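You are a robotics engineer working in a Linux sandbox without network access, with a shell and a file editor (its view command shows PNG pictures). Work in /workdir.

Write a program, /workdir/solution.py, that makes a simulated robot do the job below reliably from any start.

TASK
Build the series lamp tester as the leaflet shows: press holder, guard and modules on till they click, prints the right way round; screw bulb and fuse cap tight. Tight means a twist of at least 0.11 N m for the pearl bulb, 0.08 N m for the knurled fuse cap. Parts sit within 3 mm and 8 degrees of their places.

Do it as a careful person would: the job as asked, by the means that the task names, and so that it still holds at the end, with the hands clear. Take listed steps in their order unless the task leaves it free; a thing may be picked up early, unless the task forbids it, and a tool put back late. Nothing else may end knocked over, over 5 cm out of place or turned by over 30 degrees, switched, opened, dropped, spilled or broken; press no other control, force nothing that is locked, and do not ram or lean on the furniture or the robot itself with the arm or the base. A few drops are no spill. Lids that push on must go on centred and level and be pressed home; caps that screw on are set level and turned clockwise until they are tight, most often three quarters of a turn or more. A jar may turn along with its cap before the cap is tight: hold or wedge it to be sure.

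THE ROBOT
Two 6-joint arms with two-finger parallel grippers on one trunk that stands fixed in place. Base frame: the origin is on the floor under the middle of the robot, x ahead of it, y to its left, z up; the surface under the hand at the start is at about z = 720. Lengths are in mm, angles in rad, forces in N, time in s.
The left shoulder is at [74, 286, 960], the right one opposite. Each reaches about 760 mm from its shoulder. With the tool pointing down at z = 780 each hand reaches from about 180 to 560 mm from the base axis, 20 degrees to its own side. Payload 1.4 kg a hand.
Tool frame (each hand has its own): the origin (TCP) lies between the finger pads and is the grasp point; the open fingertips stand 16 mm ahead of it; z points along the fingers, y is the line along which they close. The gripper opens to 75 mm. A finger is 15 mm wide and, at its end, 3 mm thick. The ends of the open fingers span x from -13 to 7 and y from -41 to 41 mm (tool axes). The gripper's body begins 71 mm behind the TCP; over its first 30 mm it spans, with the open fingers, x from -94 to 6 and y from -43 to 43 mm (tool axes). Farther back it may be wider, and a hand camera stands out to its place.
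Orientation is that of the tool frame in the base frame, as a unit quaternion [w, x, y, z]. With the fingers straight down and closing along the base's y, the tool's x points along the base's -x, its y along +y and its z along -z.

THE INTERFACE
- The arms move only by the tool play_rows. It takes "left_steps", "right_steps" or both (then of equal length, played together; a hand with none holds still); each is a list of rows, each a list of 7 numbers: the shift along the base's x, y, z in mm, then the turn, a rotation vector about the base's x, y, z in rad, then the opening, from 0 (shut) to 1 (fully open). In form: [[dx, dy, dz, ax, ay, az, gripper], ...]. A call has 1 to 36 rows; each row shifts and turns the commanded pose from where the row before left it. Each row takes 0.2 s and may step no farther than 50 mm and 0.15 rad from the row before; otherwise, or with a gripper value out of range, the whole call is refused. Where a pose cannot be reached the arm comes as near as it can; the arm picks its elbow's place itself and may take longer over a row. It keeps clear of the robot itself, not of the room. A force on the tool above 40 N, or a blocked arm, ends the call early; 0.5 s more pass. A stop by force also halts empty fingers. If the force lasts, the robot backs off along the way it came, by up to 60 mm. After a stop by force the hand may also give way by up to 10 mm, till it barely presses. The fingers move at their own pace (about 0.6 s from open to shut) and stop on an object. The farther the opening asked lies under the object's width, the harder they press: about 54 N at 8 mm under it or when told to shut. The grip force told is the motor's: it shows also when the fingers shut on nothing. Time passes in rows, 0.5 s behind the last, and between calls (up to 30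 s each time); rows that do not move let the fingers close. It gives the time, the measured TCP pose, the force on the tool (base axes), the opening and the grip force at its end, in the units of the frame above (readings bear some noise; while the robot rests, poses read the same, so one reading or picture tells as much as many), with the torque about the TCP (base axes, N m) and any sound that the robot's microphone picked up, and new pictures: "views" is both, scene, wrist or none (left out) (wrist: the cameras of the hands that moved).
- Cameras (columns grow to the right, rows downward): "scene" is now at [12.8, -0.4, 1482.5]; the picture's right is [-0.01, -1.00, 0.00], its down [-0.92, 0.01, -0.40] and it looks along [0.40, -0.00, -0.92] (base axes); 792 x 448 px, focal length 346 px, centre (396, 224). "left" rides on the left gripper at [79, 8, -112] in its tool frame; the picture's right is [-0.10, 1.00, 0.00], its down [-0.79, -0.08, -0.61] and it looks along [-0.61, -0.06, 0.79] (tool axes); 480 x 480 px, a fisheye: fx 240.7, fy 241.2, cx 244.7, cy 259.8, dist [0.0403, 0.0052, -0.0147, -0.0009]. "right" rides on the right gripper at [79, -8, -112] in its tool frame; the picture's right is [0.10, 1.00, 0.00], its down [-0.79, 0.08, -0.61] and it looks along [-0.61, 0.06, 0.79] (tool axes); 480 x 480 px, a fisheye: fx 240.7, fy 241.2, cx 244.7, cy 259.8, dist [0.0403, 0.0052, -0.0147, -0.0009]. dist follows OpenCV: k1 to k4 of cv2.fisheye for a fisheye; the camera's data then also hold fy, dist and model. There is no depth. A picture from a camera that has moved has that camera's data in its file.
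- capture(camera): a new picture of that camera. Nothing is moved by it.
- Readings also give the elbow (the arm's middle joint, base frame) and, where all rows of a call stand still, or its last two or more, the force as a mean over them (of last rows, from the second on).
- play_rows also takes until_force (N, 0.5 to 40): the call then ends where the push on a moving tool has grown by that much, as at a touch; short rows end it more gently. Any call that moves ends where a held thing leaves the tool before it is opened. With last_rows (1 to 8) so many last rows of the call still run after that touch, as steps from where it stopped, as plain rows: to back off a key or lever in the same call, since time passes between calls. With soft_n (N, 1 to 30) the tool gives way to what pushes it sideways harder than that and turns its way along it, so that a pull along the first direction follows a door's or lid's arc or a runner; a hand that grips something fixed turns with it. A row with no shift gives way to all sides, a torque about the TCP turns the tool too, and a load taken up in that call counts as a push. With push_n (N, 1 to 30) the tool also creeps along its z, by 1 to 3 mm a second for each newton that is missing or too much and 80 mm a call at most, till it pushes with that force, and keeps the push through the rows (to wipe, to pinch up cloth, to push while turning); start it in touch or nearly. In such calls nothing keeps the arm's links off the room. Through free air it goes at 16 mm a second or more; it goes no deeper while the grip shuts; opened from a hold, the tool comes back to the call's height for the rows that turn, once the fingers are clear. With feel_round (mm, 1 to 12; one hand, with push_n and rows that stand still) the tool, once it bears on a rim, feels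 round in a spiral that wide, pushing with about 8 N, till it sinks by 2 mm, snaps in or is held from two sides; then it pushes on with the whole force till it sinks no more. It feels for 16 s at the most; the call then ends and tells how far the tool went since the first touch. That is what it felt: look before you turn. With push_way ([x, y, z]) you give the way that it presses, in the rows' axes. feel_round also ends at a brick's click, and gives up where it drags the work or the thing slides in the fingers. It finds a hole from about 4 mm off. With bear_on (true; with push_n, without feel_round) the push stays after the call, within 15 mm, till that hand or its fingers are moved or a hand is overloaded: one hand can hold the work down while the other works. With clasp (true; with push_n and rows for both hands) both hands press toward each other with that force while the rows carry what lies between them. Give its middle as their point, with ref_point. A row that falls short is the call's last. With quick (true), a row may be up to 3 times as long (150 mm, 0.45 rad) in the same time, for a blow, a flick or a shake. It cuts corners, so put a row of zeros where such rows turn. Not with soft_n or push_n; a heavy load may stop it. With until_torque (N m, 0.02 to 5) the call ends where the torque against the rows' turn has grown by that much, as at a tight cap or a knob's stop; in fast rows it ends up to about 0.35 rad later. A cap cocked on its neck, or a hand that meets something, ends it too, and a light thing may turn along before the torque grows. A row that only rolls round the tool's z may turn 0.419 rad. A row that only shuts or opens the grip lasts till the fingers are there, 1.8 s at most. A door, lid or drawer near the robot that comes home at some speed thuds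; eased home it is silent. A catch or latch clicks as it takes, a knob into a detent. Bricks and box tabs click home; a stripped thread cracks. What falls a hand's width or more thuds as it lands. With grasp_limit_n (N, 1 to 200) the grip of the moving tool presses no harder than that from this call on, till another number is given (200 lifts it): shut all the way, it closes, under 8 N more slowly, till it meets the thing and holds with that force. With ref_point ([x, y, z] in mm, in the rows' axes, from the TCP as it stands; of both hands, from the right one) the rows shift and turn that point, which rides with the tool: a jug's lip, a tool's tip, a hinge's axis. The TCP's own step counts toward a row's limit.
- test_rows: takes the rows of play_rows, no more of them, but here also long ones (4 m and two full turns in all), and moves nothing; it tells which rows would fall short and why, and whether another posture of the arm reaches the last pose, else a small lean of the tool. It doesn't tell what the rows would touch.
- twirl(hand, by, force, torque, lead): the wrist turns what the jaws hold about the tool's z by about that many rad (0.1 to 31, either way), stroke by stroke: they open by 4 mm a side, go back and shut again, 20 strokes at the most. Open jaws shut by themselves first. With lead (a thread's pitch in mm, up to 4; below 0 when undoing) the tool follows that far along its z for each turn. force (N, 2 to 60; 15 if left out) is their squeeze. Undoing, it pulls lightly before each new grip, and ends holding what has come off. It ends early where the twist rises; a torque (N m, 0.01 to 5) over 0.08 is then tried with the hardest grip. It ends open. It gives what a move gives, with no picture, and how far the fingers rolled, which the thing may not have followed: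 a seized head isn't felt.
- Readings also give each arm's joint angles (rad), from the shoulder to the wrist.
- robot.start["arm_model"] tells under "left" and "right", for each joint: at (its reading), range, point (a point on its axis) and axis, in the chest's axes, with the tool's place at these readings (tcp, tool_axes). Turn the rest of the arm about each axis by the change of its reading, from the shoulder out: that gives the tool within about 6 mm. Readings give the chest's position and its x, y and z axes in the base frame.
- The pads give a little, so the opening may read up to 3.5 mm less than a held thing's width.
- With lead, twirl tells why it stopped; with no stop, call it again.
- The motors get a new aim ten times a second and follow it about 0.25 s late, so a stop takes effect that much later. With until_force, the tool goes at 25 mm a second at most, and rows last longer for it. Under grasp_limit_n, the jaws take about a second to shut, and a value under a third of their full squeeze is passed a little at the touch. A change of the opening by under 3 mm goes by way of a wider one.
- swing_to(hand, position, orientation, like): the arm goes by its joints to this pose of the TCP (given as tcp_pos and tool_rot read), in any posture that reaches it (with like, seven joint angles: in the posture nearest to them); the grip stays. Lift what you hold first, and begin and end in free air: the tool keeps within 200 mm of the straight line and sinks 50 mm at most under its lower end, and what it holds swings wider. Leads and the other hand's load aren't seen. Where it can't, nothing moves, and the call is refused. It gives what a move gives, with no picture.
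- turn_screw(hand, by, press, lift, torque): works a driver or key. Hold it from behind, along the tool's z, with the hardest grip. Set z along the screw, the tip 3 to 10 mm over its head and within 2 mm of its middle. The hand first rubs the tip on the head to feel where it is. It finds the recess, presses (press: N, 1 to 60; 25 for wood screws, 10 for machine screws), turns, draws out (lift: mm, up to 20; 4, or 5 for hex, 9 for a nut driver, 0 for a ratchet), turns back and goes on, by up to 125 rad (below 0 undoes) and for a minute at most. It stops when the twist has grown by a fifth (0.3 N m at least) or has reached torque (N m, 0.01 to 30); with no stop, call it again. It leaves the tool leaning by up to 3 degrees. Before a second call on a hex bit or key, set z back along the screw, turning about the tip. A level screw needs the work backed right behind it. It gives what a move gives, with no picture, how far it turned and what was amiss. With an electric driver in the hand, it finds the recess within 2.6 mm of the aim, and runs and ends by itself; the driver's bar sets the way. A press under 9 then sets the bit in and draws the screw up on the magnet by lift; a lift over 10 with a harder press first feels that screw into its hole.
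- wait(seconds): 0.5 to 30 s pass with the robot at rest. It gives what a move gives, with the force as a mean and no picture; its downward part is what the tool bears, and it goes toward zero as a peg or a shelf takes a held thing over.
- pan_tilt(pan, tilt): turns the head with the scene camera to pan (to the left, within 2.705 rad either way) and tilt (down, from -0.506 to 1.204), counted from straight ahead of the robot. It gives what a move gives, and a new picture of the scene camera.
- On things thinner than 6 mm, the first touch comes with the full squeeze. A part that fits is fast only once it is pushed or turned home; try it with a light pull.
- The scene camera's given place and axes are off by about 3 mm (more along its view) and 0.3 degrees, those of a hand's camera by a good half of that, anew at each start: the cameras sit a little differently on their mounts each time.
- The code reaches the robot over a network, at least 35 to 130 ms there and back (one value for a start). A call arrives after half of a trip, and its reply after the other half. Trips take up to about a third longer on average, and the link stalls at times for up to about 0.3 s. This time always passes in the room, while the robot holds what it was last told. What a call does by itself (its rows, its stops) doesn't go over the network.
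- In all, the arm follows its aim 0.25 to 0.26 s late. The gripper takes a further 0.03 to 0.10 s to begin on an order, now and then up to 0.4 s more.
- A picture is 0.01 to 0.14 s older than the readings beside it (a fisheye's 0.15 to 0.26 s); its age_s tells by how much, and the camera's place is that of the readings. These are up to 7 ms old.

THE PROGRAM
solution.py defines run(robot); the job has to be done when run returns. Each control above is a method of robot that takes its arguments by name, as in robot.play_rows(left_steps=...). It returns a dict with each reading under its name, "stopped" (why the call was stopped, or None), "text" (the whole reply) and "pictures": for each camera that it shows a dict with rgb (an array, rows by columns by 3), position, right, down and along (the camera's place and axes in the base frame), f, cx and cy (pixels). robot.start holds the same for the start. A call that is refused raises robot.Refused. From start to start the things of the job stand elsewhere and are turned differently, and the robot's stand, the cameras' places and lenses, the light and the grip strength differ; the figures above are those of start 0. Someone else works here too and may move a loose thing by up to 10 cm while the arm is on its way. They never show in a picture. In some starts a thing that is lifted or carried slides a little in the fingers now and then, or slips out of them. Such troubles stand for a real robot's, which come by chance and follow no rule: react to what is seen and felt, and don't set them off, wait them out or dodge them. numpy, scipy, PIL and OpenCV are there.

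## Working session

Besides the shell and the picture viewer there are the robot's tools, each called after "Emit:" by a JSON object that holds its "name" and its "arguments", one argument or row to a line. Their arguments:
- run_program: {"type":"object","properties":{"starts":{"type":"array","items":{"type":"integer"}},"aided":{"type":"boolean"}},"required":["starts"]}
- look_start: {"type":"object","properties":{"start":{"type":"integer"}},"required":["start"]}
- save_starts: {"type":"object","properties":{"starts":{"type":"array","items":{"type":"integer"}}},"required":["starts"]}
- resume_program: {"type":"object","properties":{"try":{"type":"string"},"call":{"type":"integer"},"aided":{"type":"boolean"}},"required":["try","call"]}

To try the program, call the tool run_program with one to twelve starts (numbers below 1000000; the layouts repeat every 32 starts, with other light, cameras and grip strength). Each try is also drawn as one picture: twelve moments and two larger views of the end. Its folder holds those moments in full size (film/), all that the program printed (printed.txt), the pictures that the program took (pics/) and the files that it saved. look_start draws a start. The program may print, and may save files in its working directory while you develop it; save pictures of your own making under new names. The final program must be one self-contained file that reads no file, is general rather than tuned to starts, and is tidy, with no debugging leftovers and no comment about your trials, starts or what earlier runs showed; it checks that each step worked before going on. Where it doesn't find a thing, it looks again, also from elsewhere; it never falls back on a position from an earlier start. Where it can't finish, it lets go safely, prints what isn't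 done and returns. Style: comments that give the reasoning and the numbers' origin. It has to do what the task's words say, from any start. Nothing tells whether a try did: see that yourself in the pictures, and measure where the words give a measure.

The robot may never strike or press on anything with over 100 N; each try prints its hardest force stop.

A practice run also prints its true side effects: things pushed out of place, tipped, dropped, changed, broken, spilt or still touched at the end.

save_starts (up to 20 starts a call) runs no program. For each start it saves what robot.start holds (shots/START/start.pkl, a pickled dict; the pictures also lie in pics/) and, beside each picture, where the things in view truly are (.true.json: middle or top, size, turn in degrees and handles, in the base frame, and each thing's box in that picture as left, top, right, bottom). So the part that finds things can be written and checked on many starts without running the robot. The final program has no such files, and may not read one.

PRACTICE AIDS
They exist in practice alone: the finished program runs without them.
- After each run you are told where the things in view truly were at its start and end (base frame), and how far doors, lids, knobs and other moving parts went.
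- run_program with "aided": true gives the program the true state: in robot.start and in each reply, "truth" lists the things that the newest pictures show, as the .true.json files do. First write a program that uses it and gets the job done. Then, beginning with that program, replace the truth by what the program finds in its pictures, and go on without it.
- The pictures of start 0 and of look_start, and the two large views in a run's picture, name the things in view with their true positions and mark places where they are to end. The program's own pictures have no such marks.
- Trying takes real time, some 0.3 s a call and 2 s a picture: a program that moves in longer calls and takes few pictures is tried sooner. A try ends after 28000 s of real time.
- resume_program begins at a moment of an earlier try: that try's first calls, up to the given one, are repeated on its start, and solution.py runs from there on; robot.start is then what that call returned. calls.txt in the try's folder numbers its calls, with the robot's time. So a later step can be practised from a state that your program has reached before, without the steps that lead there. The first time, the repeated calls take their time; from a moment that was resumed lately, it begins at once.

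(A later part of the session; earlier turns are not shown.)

```bash
cd /workdir && cat src/p3*.py src/p4*.py
```

```text
# ---------------------------------------------------------------------------------- pictures

# Where a colour meets its surroundings, this mix of red, green and blue falls from inside to
# outside.  The other colours may be lighter or darker than what is behind them.
TONES = {'dark': (-1 / 3, -1 / 3, -1 / 3), 'print': (1 / 3, 1 / 3, 1 / 3), 'red': (1, -.6, -.4),
         'pink': (1, -.8, -.2), 'green': (-.5, 1, -.2), 'brass': (0, -.3, -.7)}
# A finger's corners in the tool's frame, y counted from its pad.
FINGER = np.array([(7, 0, 16), (7, 3, 16), (-4, 0, 16), (-4, 3, 16), (8, 24, -52),
                   (12, 24, -72), (12, 0, -72), (-62, 0, -72), (-62, 20, -72)], float)


def mount(hand):
    """The hand camera's pose in the tool's frame, as the robot gives it."""
    side = SIDE[hand]
    axes = [[-.0975 * side, -.7871, -.609], [.9952, -.0771 * side, -.0597 * side], [0, -.612, .7908]]
    return pose((79.2, 7.7 * side, -112.3), Rotation.from_matrix(axes).as_matrix())


def sample(image, pixels, how=cv2.INTER_LINEAR):
    flat = pixels.reshape(-1, 2).astype(np.float32)
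    grid = np.pad(flat, ((0, 1024 - len(flat) % 1024), (0, 0))).reshape(-1, 1024, 2)    # remap wants rows
    found = cv2.remap(image, grid, None, how).reshape((-1,) + image.shape[2:])
    return found[:len(flat)].reshape(pixels.shape[:-1] + image.shape[2:])


def spread(image, size):
    return cv2.dilate(image.astype(np.float32), np.ones((size, size), np.uint8))


class View:
    """A picture of a hand's fisheye, with the joint readings at which it was taken."""

    def __init__(self, picture, hand, joints, opening, rig):
        self.lens, self.hand, self.joints = picture, hand, joints
        self.rgb = cv2.GaussianBlur(picture['rgb'].astype(np.float32), (0, 0), .6)
        self.camera = rig.camera(hand, joints)
        self.free = np.zeros(self.rgb.shape[:2], np.uint8)          # 1 where the room shows
        cv2.circle(self.free, (int(picture['cx']), int(picture['cy'])), 262, 1, -1)     # the lens's circle
        self.free[:3] = self.free[:, :3] = self.free[:, -3:] = 0
        self.free[326:, 68:422] = 0                                 # the gripper's body
        for side in (-1, 1):
            finger = carry(self.camera @ inv(rig.mount(hand)), (FINGER + Y * opening / 2) * [1, side, 1])
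            self.free[self.silhouette(finger, 2)] = 0

    @cached_property
    def shades(self):
        """Logarithms of lightness, of red over green, and of blue over green."""
        red, green, blue = cv2.split(np.log(self.rgb + 6))
        return np.dstack([(red + green + blue) / 3, red - green, blue - green])

    def colours(self, table):
        """Masks of the kit's colours.  They are judged against the table's shade, which cancels the camera's cast."""
        light, red, blue = cv2.split(self.shades - table)
        pale, dark = (light > -.6) & (red < .3), (light < -.4) & (abs(red) < .35)
        masks = {'dark': dark, 'white': pale, 'metal': red < .3, 'print': pale, 'red': red > .55,
                 'green': (red < -.1) | (light > 0), 'brass': dark | (blue < -.2), 'beige': (blue < .03) | dark,
                 'pink': (red > .25) & (red < .6) & (blue > -.02), 'cream': (red - blue > .12) & pale}
        return {name: spread(mask, 3).astype(np.uint8) for name, mask in masks.items()}

    @cached_property
    def strokes(self):
        """For eight directions of the normal: how well an edge like that passes by each pixel."""
        tones = (800 * np.log(self.rgb + 20)).astype(np.float32)
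        slopes = [cv2.Sobel(tones, cv2.CV_32F, *order, scale=1 / 8) for order in ((1, 0), (0, 1))]
        strongest = np.hypot(*slopes).argmax(2)[..., None]
        dx, dy = (np.take_along_axis(slope, strongest, 2)[..., 0] for slope in slopes)
        # An edge rises by 3 % a pixel somewhere; grain stays under half of that.
        edge = (cv2.Canny(dx.astype(np.int16), dy.astype(np.int16), 14, 26, L2gradient=True) > 0) * self.free
        return np.array([cv2.GaussianBlur(spread(edge * np.cos(np.arctan2(dy, dx) - k * np.pi / 8) ** 4, 3), (0, 0), .7)
                         for k in range(8)])

    @cached_property
    def busy(self):
        """Where edges lie so close together that no bare surface shows between them."""
        return cv2.morphologyEx((self.strokes.max(0) > .5).astype(np.uint8), cv2.MORPH_CLOSE, np.ones((19, 19), np.uint8))

    def project(self, points):
        local, lens = carry(inv(self.camera), points), self.lens
        radius = np.hypot(local[..., 0], local[..., 1]) + 1e-9
        angle = np.arctan2(radius, local[..., 2])
        bent = angle * np.polyval(np.r_[lens['dist'][::-1], 1], np.minimum(angle ** 2, 2))
        return local[..., :2] * (bent / radius)[..., None] * [lens['f'], lens['fy']] + [lens['cx'], lens['cy']]

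    def slopes(self, points):
        """How the points' pixels move with them: an array of 2 x 3 matrices."""
        return np.stack([self.project(points + .1 * axis) - self.project(points) for axis in (X, Y, Z)], -1) / .1

    def sees(self, pixels):
        return sample(self.free, pixels, cv2.INTER_NEAREST) > 0

    def silhouette(self, points, margin=0):
        mask = np.zeros_like(self.free)
        cv2.fillConvexPoly(mask, cv2.convexHull(np.round(self.project(points)).astype(np.int32)), 1)
        return spread(mask, 2 * margin + 1) > 0

    def without(self, shape, margin=3):
        """The same picture with this shape masked out."""
        view = copy.copy(self)
        for solid in shape:
            if solid.high > solid.low:
                view.free = view.free * ~self.silhouette(solid.hull(), margin)
        return view

    def edges(self, shape, T, scenery=(), spacing=3.):
        """The shape's edge points in sight: places, pixels, outward normals there, and colours."""
        eye = carry(inv(T), self.camera[:3, 3])
        step = round(spacing * np.linalg.norm(eye) / self.lens['f'], 1)
        runs = [(run, solid.colour) for solid in shape for run in solid.edges(eye, step)]
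        edges = np.concatenate([run for run, _ in runs] + [np.zeros((0, 3, 3))])
        colours = np.array([colour for run, colour in runs for _ in run])
        points = carry(T, edges[:, 0])
        pixels = self.project(points)
        along, out = (self.project(carry(T, edges[:, 0] + .1 * edges[:, k])) - pixels for k in (1, 2))
        normals = unit(along[:, ::-1] * [-1, 1])
        normals *= np.sign(np.sum(normals * out, 1))[:, None]
        keep = ~hidden(shape, edges[:, 0], eye) & ~hidden(scenery, points, self.camera[:3, 3])
        return points[keep], pixels[keep], normals[keep], colours[keep]

    def nearest_edges(self, pixels, normals, tones, reach):
        """For each point: how far along its normal the picture's edge lies, and its strength."""
        steps = np.arange(-reach - 1.5, reach + 1.51, .5)
        line = pixels[:, None] + normals[:, None] * steps[:, None]
        along = normals[:, None, ::-1] * [-1, 1]
        profile = sum(sample(self.rgb, line + k * along) for k in (-1, 0, 1)) / 3
        fall = profile[:, :-4] - profile[:, 4:]
        fall = np.where(tones.any(1)[:, None], np.sum(fall * tones[:, None], 2), np.linalg.norm(fall, axis=2) / 1.7)
        before, here, after, steps = fall[:, :-2], fall[:, 1:-1], fall[:, 2:], steps[3:-3]
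        peak = (here >= before) & (here > after) & (here > 0) & self.sees(line[:, 3:-3])
        merit = np.where(peak, np.sqrt(abs(here)) * np.exp(-.5 * (steps / reach) ** 2), 0)
        best = np.arange(len(pixels)), merit.argmax(1)
        a, b, c = before[best], here[best], after[best]
        return steps[best[1]] + .25 * (a - c) / np.minimum(a - 2 * b + c, -1e-6), np.where(merit[best] > 0, b, 0)


@dataclass
class Fit:
    pose: np.ndarray
    score: float = 0.       # the share of the shape's edge points that lie on an edge of the picture
    count: int = 0
    cov: np.ndarray = None


def doubt(sigmas, axes=np.eye(3)):
    """The covariance of a pose whose shifts and turns along these axes have such deviations."""
    both = np.kron(np.eye(2), axes)
    return both @ np.diag(np.square(sigmas)) @ both.T


def fit_fuse(view, shape, guess, cov, scenery):
    """The fuse has mirror ends and next to no edges, but nothing near it is as yellow as its body.

    So the patch that the body should cover, less a blurred copy, is slid over the picture's yellowness.
    """
    body, eye = shape[0], view.camera[:3, 3]
    ring, normals = outline(body.size, .6)
    points = carry(guess, ring + Z * np.arange(body.low + .2, body.high, .4)[:, None, None])
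    facing = np.maximum(0, np.sum(unit(eye - points) * (normals @ guess[:3, :3].T), -1))
    facing *= ~hidden(scenery, points, eye) & view.sees(view.project(points))
    if facing.sum() < 10:
        return Fit(guess)
    middle = np.average(points, (0, 1), facing[..., None] + 0 * points)
    centre, slope = view.project(middle), view.slopes(middle)
    patch = np.histogram2d(*(view.project(points) - centre).reshape(-1, 2).T[::-1], np.arange(-24.5, 25), weights=facing.ravel())[0]
    patch = ndimage.gaussian_filter(np.minimum(patch / np.median(patch[patch > 0]), 1), 1.2).astype(np.float32)
    patch -= ndimage.gaussian_filter(patch, 3)
    yellow = -sample(view.shades[..., 2], centre + grid(range(-34, 35), range(-34, 35))[..., 1::-1])
    likeness = cv2.resize(cv2.matchTemplate(yellow, patch, cv2.TM_CCORR) / np.sum(patch ** 2), None, fx=10, fy=10, interpolation=cv2.INTER_CUBIC)
    shifts = (grid(range(210), range(210))[..., 1::-1] - 104.5) / 10
    J = np.c_[slope, np.cross(middle - guess[:3, 3], slope)]
    weight = np.linalg.inv(J @ cov @ J.T + .3 ** 2 * np.eye(2))
    best = np.unravel_index(np.where(np.sum(shifts @ weight * shifts, -1) < 4 ** 2, likeness, -1).argmax(), likeness.shape)
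    # In the fingers or in its pad the body is yellower than its surroundings by 0.35 to 0.7.
    return Fit(nudge(guess, cov @ J.T @ weight @ shifts[best]), min(1, likeness[best] / .45), 50)


def fit(view, shape, guess, cov, reaches=(6, 4, 3, 2, 2), start=None, scenery=(), spacing=3):
    """Moves the shape from guess, as far as cov makes likely, till its edges lie on the picture's.

    A seventh unknown tells by how many pixels blur makes light things seem to grow.
    """
    if shape[0].colour == 'beige':
        return fit_fuse(view, shape, guess, cov, scenery)
    T, bloom = guess if start is None else start, 0.
    prior = np.diag(np.r_[np.zeros(6), .3 ** -2])
    prior[:6, :6] = np.linalg.inv(cov)
    for reach in reaches:
        found = view.edges(shape, T, scenery, spacing)
        points, pixels, normals, colours = (values[view.sees(found[1])] for values in found)
        if len(points) < 8:
            return Fit(T)
        tones = np.array([TONES.get(colour, (0, 0, 0)) for colour in colours])
        offsets, strength = view.nearest_edges(pixels, normals, tones, reach)
        slope = np.einsum('ni,nij->nj', normals, view.slopes(points))
        J = np.c_[slope, np.cross(points - T[:3, 3], slope), (colours == 'print') * 1. - (colours == 'dark')]
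        offsets -= J[:, 6] * bloom
        step, strayed = np.zeros(7), np.r_[gap(T, guess), bloom]
        for scale in np.geomspace(reach, max(.6, reach / 5), 6):        # outliers count less and less
            weights = np.clip(strength / 10, 0, 1) * (strength > 2) / (1 + ((offsets - J @ step) / scale) ** 2) ** 2 / .7 ** 2
            normal = J.T @ (J * weights[:, None]) + prior
            step = np.linalg.solve(normal, J.T @ (weights * offsets) - prior @ strayed)
        T, bloom = nudge(T, step), bloom + step[6]
    on_edge = (abs(offsets - J @ step) < 1) & (strength > 3)
    return Fit(T, on_edge.mean(), len(points), np.linalg.inv(normal)[:6, :6])


def best_fit(view, shape, guess, cov, starts, scenery=(), spacing=3):
    """A fit from the most promising of several starting poses."""
    rough = max((fit(view, shape, guess, cov, (9, 6, 3), start, scenery, spacing) for start in starts),
                key=lambda found: found.score * min(found.count, 20))
    return fit(view, shape, guess, cov, (3, 2, 2), rough.pose, scenery)


def grid(xs, ys, z=0.):
    return np.stack(np.meshgrid(xs, ys, [z], indexing='ij'), -1)[:, :, 0].astype(float)


# ------------------------------------------------------------------------------- calibration

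LANDMARKS = ('case', 'left pad', 'right pad', 'leaflet')


class Rig:
    """A Kalman filter over all that is unknown but steady.

    For each arm it holds six joint offsets and the camera's shift on its mount; for each
    landmark its place and yaw.  Every picture of a landmark ties them together.
    """

    def __init__(self):
        self.state = np.zeros(18 + 4 * len(LANDMARKS))
        self.cov = np.eye(len(self.state)) * 1.6 ** 2               # the mounts' stated error
        for hand in SIDE:
            # The readings are off by degrees but only by millimetres, so the offsets largely cancel.
            known = np.eye(6) / .045 ** 2
            for x, y, z in ((400, 0, 800), (400, 300, 800), (280, 200, 950)):
                J = jacobian(hand, inverse(hand, tool((x, y * SIDE[hand], z), 0, .3)))[:3]
                known += J.T @ J / 7. ** 2
            span = self.span(hand)[:6]
            self.cov[np.ix_(span, span)] = np.linalg.inv(known)

    @staticmethod
    def span(name):
        if name in SIDE:
            return np.arange(9) + 9 * list(SIDE).index(name)
        return np.arange(4) + 18 + 4 * LANDMARKS.index(name)

    def offsets(self, hand):
        return self.state[self.span(hand)[:6]]

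    def mount(self, hand):
        return mount(hand) @ pose(self.state[self.span(hand)[6:]])

    def camera(self, hand, joints):
        return forward(hand, joints + self.offsets(hand)) @ self.mount(hand)

    def landmark(self, name):
        *place, yaw = self.state[self.span(name)]
        return pose(place, rot(Z * yaw))

    def put(self, name, T):
        """Forgets what was known of a landmark and takes T for a rough guess."""
        span = self.span(name)
        self.state[span] = *T[:3, 3], yaw_of(T)
        self.cov[span] = self.cov[:, span] = 0
        self.cov[span, span] = np.square([20, 20, .3, .1])

    def age(self, hand):
        """Allows for change since the last picture: the arm sags by its posture, and the loose case creeps."""
        for span, sigmas in ((self.span(hand)[:6], .001), (self.span('case'), [.4, .4, 0, .002])):
            self.cov[span, span] += np.square(sigmas)

    def linearise(self, view, name, seen):
        """How far the landmark as seen from the camera lies from its place, and the slope of that."""
        def miss(change):
            rig = copy.copy(self)
            rig.state = self.state + change
            return gap(rig.camera(view.hand, view.joints) @ seen, rig.landmark(name))
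        error, slope = miss(0), np.zeros((6, len(self.state)))
        for k in np.r_[self.span(view.hand), self.span(name)]:
            slope[:, k] = (miss(1e-4 * np.eye(len(self.state))[k]) - error) / 1e-4
        return error, slope

    def expect(self, view, name):
        """The covariance of where this view shows the landmark."""
        slope = self.linearise(view, name, inv(view.camera) @ self.landmark(name))[1]
        return slope @ self.cov @ slope.T + doubt([1.5, 1.5, 1.5, .005, .005, .006])

    def learn(self, view, name, found):
        # The gears have play; a pad's bevelled edges are less sure still.
        noise = found.cov + doubt([.7, .7, .7, .002, .002, .004]) * (1 if name == 'case' else 5)
        seen, before = inv(view.camera) @ found.pose, self.state
        for _ in range(3):
            error, slope = self.linearise(view, name, seen)
            gain = self.cov @ slope.T @ np.linalg.inv(slope @ self.cov @ slope.T + noise)
            self.state = before - gain @ (error + slope @ (before - self.state))
        self.cov = self.cov - gain @ slope @ self.cov
        view.camera = self.camera(view.hand, view.joints)
```

```bash
cd /workdir && cat src/p5*.py src/p6*.py
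```

```text
# --------------------------------------------------------------------------------- the bench

class Bench:
    """What is known of the things on the table, and the ways of finding them in pictures."""

    def __init__(self):
        self.rig = Rig()
        self.table_shade = {}       # for each hand's camera
        self.found = []             # the landmarks that have been seen
        self.fitted = []            # the parts that are in the case
        self.loose = {}             # the poses of those that stand or lie about
        self.let_down = []          # (part, place) where a close look did not find it

    def shape(self, landmark):
        if landmark != 'case':
            return LEAFLET if landmark == 'leaflet' else PAD
        shape = CASE + [FUSE_TUBE]
        for part in PARTS:
            if part in self.fitted:
                shape += placed(part.shape, pose(part.seat))
            elif part.hole:
                shape.append(mark(part.hole, part.seat[:2] + (0,), 'dark'))
        return shape

    def fixtures(self, but=None):
        return [solid for name in self.found if name != but for solid in placed(self.shape(name), self.rig.landmark(name))]

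    def parts(self, but=None):
        return [solid for part, T in self.loose.items() if part is not but for solid in placed(part.shape, T)]

    def seat(self, part):
        return self.rig.landmark('case') @ pose(part.seat)

    def over_seat(self, part):
        """How high the part stands over its seat; infinite if it is elsewhere."""
        offset = gap(self.loose[part], self.seat(part))[:3] if part in self.loose else np.full(3, np.inf)
        return offset[2] if np.hypot(*offset[:2]) < 5 else np.inf

    def entered(self, part):
        return self.over_seat(part) < part.mouth - 3

    def floor(self, points):
        """The height of the table, pad or panel under each point."""
        height = np.full(points.shape[:-1], TABLE)
        for name in set(self.found) - {'leaflet'}:
            T = self.rig.landmark(name)
            height[self.shape(name)[0].distance(carry(inv(T), points) * [1, 1, 0] - Z) < 0] = T[2, 3]
        return height

    def sight(self, view, name, least=.4):
        """Fits a landmark near where it is expected, if at least that share of it is in sight."""
        view.camera = self.rig.camera(view.hand, view.joints)
        shape, guess, cov = self.shape(name), self.rig.landmark(name), self.rig.expect(view, name)
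        view = view.without(self.parts() + (self.fixtures(but=name) if name == 'leaflet' else []))
        scenery = self.fixtures(but=name) if 'pad' in name else ()
        if view.sees(view.edges(shape, guess, scenery)[1]).sum() < least * len(view.edges(shape, guess)[1]) + 20:
            return Fit(guess)
        shifts = [np.arange(-n, n + 1) * 16 for n in np.minimum(np.sqrt(np.diag(cov)[:2]) // 7, 2)]
        return best_fit(view, shape, guess, cov, [pose(shift) @ guess for shift in grid(*shifts).reshape(-1, 3)], scenery, 7)

    def track(self, view, name, least=.4):
        """Learns from the landmark if the view shows it where it is expected.  Returns its pose in that view, or None."""
        found = self.sight(view, name, least)
        if found.score < .75:
            return None
        seen = inv(view.camera) @ found.pose
        self.rig.learn(view, name, found)
        return view.camera @ seen

    def rough_place(self, views, masks, name, places, yaws):
        """The pose at which the landmark's face best covers the masks, with a margin round it that doesn't."""
        def votes(points):
            pixels = [view.project(points) for view in views]
            # A miss weighs three hits, or poses that put more of it in sight would win.
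            return sum(view.sees(p) * (4. * sample(mask, p, cv2.INTER_NEAREST) - 3) for view, mask, p in zip(views, masks, pixels))
        face = self.shape(name)[0]
        inside = carry(face.frame, grid(*(np.linspace(-.45, .45, 6) * size for size in face.size)).reshape(-1, 3))
        margin = carry(face.frame, outline(tuple(np.add(face.size, 36)), sum(face.size) / 14)[0])
        places = places[votes(places + inside.mean(0)) > 0]
        if not len(places):
            return None
        merits = np.array([votes(places[:, None] + carry(turn(Z * yaw), inside)).mean(1)
                           - votes(places[:, None] + carry(turn(Z * yaw), margin)).mean(1) for yaw in yaws])
        yaw, place = np.unravel_index(merits.argmax(), merits.shape)
        return pose(places[place], rot(Z * yaws[yaw]))

    def find_landmarks(self, views):
        """Finds the case, the pads beside it and the leaflet behind it, and calibrates the arms on them."""
        for hand in set(SIDE) - set(self.table_shade):
            pixels = [(view, view.project(grid(range(250, 700, 10), range(-480, 481, 10), TABLE)))
                      for view in views if view.hand == hand]
            self.table_shade[hand] = np.median(np.vstack([sample(view.shades, p)[view.sees(p)] for view, p in pixels]), 0)
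        self.found = []
        for name in LANDMARKS:
            x, y, _ = self.rig.landmark('case')[:3, 3]
            xs, ys, height, yaws = {
                'case': ((330, 720), (-350, 350), PANEL, range(-45, 46, 5)),
                'left pad': ((280, 720), (y + 150, 600), PAD_TOP['left pad'], range(-85, 91, 7)),
                'right pad': ((280, 720), (-600, y - 150), PAD_TOP['right pad'], range(-85, 91, 7)),
                'leaflet': ((x + 70, x + 350), (y - 300, y + 300), TABLE, range(-24, 25, 4))}[name]
            if name == 'leaflet':           # it has the wall's colour, but is full of drawings
                masks = [view.busy for view in views]
                open_views = [view.without(self.fixtures()) for view in views]
            else:
                masks = [view.colours(self.table_shade[view.hand])[self.shape(name)[0].colour] for view in views]
                open_views = views
            places = grid(np.arange(*xs, 12), np.arange(*ys, 12), height).reshape(-1, 3)
            T = self.rough_place(open_views, masks, name, places, np.radians(yaws))
            if T is None:
                continue
            self.rig.put(name, T)
            if name == 'leaflet':           # it is only kept clear of, so its best picture will do
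                found, view = max(((self.sight(view, name), view) for view in views), key=lambda pair: pair[0].score)
                if found.score > .6:
                    self.rig.learn(view, name, found)
                self.found.append(name)
                continue
            # The fullest views come first; the others get a second turn once those have narrowed things down.
            waiting = sorted(views, key=lambda view: -view.sees(view.edges(self.shape(name), T)[1]).sum())
            for least in (.6, .35):
                waiting = [view for view in waiting if self.track(view, name, least) is None]
            if len(waiting) < len(views):
                self.found.append(name)
            for view in views:
                view.camera = self.rig.camera(view.hand, view.joints)

    def bare(self, view, tumbled):
        """The view with all masked out that known things account for, but for the tops that a part may be on."""
        view = view.without(self.parts(), 6)
        for name in self.found:
            shape = placed(self.shape(name), self.rig.landmark(name))
            keep = np.zeros_like(view.free, bool)
            if 'pad' in name or (name == 'case' and tumbled):
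                keep = view.silhouette(carry(shape[0].frame, outline(tuple(np.subtract(shape[0].size, 14)), 10)[0]))
            view.free = view.free * (keep | ~view.silhouette(hull(shape[:2]), 7))
        return view

    def spots(self, views, colours, colour):
        """Places 30 mm apart at which all views show something unknown of this colour."""
        points = grid(np.arange(210, 750, 3), np.arange(-570, 570, 3))
        points[..., 2] = self.floor(points)
        seen = filled = 0
        for view, masks in zip(views, colours):
            pixels = view.project(points + 6 * Z)
            clear = view.sees(pixels) & (np.linalg.norm(points - view.camera[:3, 3], axis=-1) < 480)
            seen += clear
            filled += clear * sample(spread(view.busy * masks[colour], 5), pixels, cv2.INTER_NEAREST)
        active = filled > .7 * seen
        tiles, counts = np.unique(np.c_[np.argwhere(active) // 10, points[active][:, 2]], axis=0, return_counts=True)
        return [np.r_[points[int(i) * 10, int(j) * 10, :2] + 13.5, z] for i, j, z in tiles[counts > 2]]

    def match(self, views, colours, part, T, scenery):
        """Slides the part's edges about pose T.  Returns the best share of them that finds edges and colours, and where."""
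        shifts = grid(*[np.arange(-21, 22, 3)] * 2)
        middle, total, weight = carry(T, part.middle), 0, 0
        for view, masks in zip(views, colours):
            _, pixels, normals, names = view.edges(part.shape, T, scenery)
            width = view.free.shape[1]
            slide = (view.project(middle + shifts) - view.project(middle)).round().astype(int)[..., None, :] @ [1, width]
            on, inside = (slide + p.round().astype(int) @ [1, width] for p in (pixels, pixels - 1.5 * normals))
            way = np.round(np.arctan2(normals[:, 1], normals[:, 0]) * 8 / np.pi).astype(int) % 8
            free = view.free.take(on, mode='clip')
            hits = view.strokes.take(on + way * view.free.size, mode='clip') * free
            for name in set(names):
                hits[..., names == name] *= masks[name].take(inside[..., names == name], mode='clip')
            total += hits.sum(-1) / (len(pixels) + 1)
            weight += free.sum(-1) / (len(pixels) + 1)
        merit = total / (weight + .25)
        best = np.unravel_index(merit.argmax(), merit.shape)
        return merit[best], pose(shifts[best]) @ T

    def search(self, views, part, tumbled=False, near=Z, reach=np.inf):
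        """Looks for the part within reach of a place.  Returns how sure the best find is (0 to 1), and its pose."""
        self.loose.pop(part, None)
        colours = {view: view.colours(self.table_shade[view.hand]) for view in views}
        rough = []
        for spot in self.spots([self.bare(view, tumbled) for view in views], colours.values(), part.shape[0].colour):
            if np.linalg.norm((spot - near)[:2]) > reach:
                continue
            scenery = [solid for solid in self.fixtures() + self.parts() if solid.distance(spot) < 80]
            nearest = [view for view in views if view.sees(view.project(spot + 15 * Z))
                       and not hidden(scenery, spot + 15 * Z, view.camera[:3, 3])]
            nearest = sorted(nearest, key=lambda view: np.linalg.norm(view.camera[:3, 3] - spot))[:3]
            rests = part.rests() if tumbled else [pose()]
            if part.sunk and TABLE < spot[2] - 5 < PANEL - 10:       # on a pad
                rests.append(pose(-Z * part.sunk))
            for rest in rests if nearest else ():
                for yaw in np.radians(np.arange(0, 360 / (len(part.symmetry) if abs(rest[2, 2]) > .99 else 1), 15)):
                    T = pose(spot) @ turn(Z * yaw) @ rest
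                    rough.append(self.match(nearest, [colours[view] for view in nearest], part, T, scenery) + (nearest, scenery))
        finds, tried = [(0, None)], []
        for merit, T, nearest, scenery in sorted(rough, key=lambda entry: -entry[0]):
            if len(tried) == 8:
                break
            if distance(scenery, carry(T, part.middle)) < -1 or any(np.all(abs(gap(T, other)) < [8, 8, 8, .4, .4, .4]) for other in tried):
                continue
            tried.append(T)
            cov = doubt([4, 4, 4, .15, .15, .15] if tumbled else [4, 4, 2, .01, .01, .15])      # a fallen part may lean on something
            fits = [fit(view, part.shape, T, cov, (5, 4, 3, 2), scenery=scenery, spacing=2) for view in nearest]
            sure = merit * sum(found.score * found.count for found in fits) / (sum(found.count for found in fits) + 10)
            sure *= .6 ** sum(other is part and np.linalg.norm(place - T[:3, 3]) < 15 for other, place in self.let_down)
            finds.append((sure, max(fits, key=lambda found: found.score * found.count).pose))
        return max(finds, key=lambda find: find[0])

    def contrast(self, view, part, T):
        """By how much the part's print at pose T is lighter where it should be than opposite there."""
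        pixels = view.project(carry(T, np.array(part.light) * np.array([[[1, 1, 1]], [[-1, -1, 1]]])))
        light, dark = sample(view.shades, pixels)[..., 0]
        return np.mean((light - dark) * view.sees(pixels).all(0))

    def turn_right(self, view, part, T):
        """The upright part's pose, turned half round if its print says so."""
        poses = [fit(view, part.shape, T @ turn(Z * yaw), doubt([2, 2, 2, .01, .01, .05]), (3, 2, 2)).pose for yaw in (0, np.pi)]
        return max(poses, key=lambda T: self.contrast(view, part, T))


# ---------------------------------------------------------------------------------- the arms

OPEN = 75.
# Measured on the arms, joint by joint: the stiffness (N m a rad), how far a moving joint trails
# its aim, and a dying shake that is just wide enough to break each joint's friction.
STIFFNESS = np.array([80, 80, 80, 10, 10, 10.])
LAG = np.array([4, 13, 9.5, 8.5, 8, 7]) / 1000
SHAKE = np.outer([1.5, 1.5, -1.3, -1.3, 1.1, 1.1, -.9, -.9, .7, .7, 0], [4.9, 14, -7, 7, 7, 7]) / 1000


def room(joints):
    """How far the joints stay from their limits; negative where they are beyond them or NaN."""
    return np.nan_to_num(np.minimum(joints - JOINT_LOW, JOINT_HIGH - joints).min(-1), nan=-1)


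class Arm:
    """One arm: its readings, and moves that make up for its soft and sticking joints."""

    def __init__(self, robot, hand, rig):
        self.robot, self.hand, self.rig = robot, hand, rig
        self.reading = robot.start
        self.aim = self.joints              # where the joints would stand without friction
        self.adrift = np.ones(6, bool)      # the joints whose aim is only a guess
        self.opening = OPEN
        self.part = self.held = None        # the part in the fingers, and its pose in the tool's frame
        self.gripped = 0.                   # how wide that part read when it was taken
        self.clicked = False

    @property
    def joints(self):
        w, x, y, z = self.reading[self.hand + '_tool_rot']
        return inverse(self.hand, pose(self.reading[self.hand + '_tcp_pos'], Rotation.from_quat([x, y, z, w]).as_matrix()))

    @property
    def width(self):
        return self.reading[self.hand + '_grip_width']

    @property
    def pose(self):
        return self.pose_at(self.joints)

    def pose_at(self, joints):
        return forward(self.hand, joints + self.rig.offsets(self.hand))

    def solve(self, T):
        return inverse(self.hand, T) - self.rig.offsets(self.hand)

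    def raised(self, T, height):
        """T lifted straight up, and leant outward about its origin if it would be out of reach."""
        outward = unit((T[:3, 3] - shoulder(self.hand)) * [1, 1, 0])
        leant = np.array([nudge(T, np.r_[Z * height, np.cross(outward, Z) * tilt]) for tilt in np.arange(0, .7, .02)])
        return leant[np.minimum(room(self.solve(leant)), .15).argmax()]

    def play(self, path, still=1, views='none', **options):
        """Aims the joints along the path.  Returns whether the robot played it to its end."""
        steps = []
        for joints in path:
            step = gap(forward(self.hand, joints), forward(self.hand, self.aim))
            count = int(max(np.linalg.norm(step[:3]) / 45, np.linalg.norm(step[3:]) / .14)) + 1     # a row's limits
            steps += [step / count] * count
            self.aim = joints
        rows = [[*map(float, step), float(min(1, self.opening / OPEN))] for step in steps + [np.zeros(6)] * still]
        for first in range(0, len(rows), 36):
            self.reading = self.robot.play_rows(**{self.hand + '_steps': rows[first:first + 36]}, views=views, **options)
            self.clicked |= any(line.startswith('heard') and 'snap' in line for line in self.reading['text'].split('\n'))
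            stopped = self.reading['stopped']
            if stopped:                     # the robot now aims at the pose it has
                self.aim, self.adrift = self.joints, np.ones(6, bool)
            if self.part and ('left the tool' in (stopped or '') or self.width < self.gripped - 3.5):
                name, self.part = self.part.name, None
                raise Trouble(f'the {name} slipped out of the fingers')
            if stopped:
                return False
        return True

    def line(self, start, T, pace=1.):
        """Joints, row by row, that take the tool straight from those at start to pose T."""
        end = self.solve(T)
        if room(end) < -.02:
            raise Trouble('a pose is out of reach')
        A = forward(self.hand, start)
        step = gap(forward(self.hand, end), A)
        count = int(max(np.linalg.norm(step[:3]) / 30, np.linalg.norm(step[3:]) / .1, abs(end - start).max() / .12) / pace) + 1
        shares = np.arange(1, count + 1) / count
        blend = start + np.outer(shares, end - start)
        straight = inverse(self.hand, np.array([pose(A[:3, 3] + share * step[:3], forward(self.hand, joints)[:3, :3])
                                                for share, joints in zip(shares, blend)]))
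        return straight if room(straight).min() > -.02 else blend

    def follow(self, path, free=True, **options):
        """Takes the joints along the path, each aimed ahead by its lag.  free: nothing is touched."""
        start = self.joints
        lead, aims = self.aim - start, []
        for joints, step in zip(path, np.diff(np.vstack([start, path]), axis=0)):
            lead = lead + np.minimum(abs(step) / .003, 1) * (LAG * np.sign(step) - lead)
            aims.append(joints + lead)
        done = self.play(aims, **options)
        if done and free:
            # A joint that has moved trails by its lag; what it missed beyond that is sag.
            moved = (abs(self.joints - start) > .012) & (abs(lead) > .9 * LAG)
            self.aim = self.aim + moved * np.where(self.adrift, 1, .4) * (self.joints - path[-1])
            self.adrift &= ~moved
        return done

    def move(self, *poses, pace=1., free=True):
        path = [self.joints]
        for T in poses:
            path += list(self.line(path[-1], T, pace))
        if not self.follow(path[1:], free) and free:
            raise Trouble(f'the {self.hand} arm was stopped: {self.reading["stopped"]}')

    def shake(self, T):
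        return self.play(self.solve(T) + SHAKE)

    def land(self, T, within):
        """Comes to rest close to T.  A sticking joint can't make small steps, but settles near its aim when shaken."""
        if np.any(abs(gap(T, self.pose)) > [8, 8, 8, .03, .03, .03]):
            self.move(T, pace=.7)
        foot = self.held if self.part else pose()
        for _ in range(3):
            miss = gap(T @ foot, self.pose @ foot)
            if np.all(abs(miss) < [within, within, 1.2, .012, .012, .012]):
                break
            if self.shake(T):
                self.aim = self.aim + np.where(self.adrift, 1, .5) * (self.joints - self.aim)
                self.adrift[:] = False

    def push(self, force):
        """Bears straight down with this force from where the tool is, by the joints' stiffness."""
        joints = self.joints
        aim = joints - jacobian(self.hand, joints)[2] / 1000 * force / STIFFNESS
        return self.play(np.linspace(self.aim, aim, 5)[1:], still=2)

    def set_fingers(self, opening, **options):
        self.part, self.opening = None, opening
        self.play([], still=2, **options)

    def look(self):
        """A picture with the arm at rest; one taken on the move would be older than the readings."""
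        for _ in range(4):
            before = self.joints
            self.play([], views='wrist')
            if abs(self.joints - before).max() < .004:
                break
        opening = max(self.width, 14)       # or the fingers' masks would cover the thin fuse
        return View(self.reading['pictures'][self.hand], self.hand, self.joints, opening, self.rig)
```

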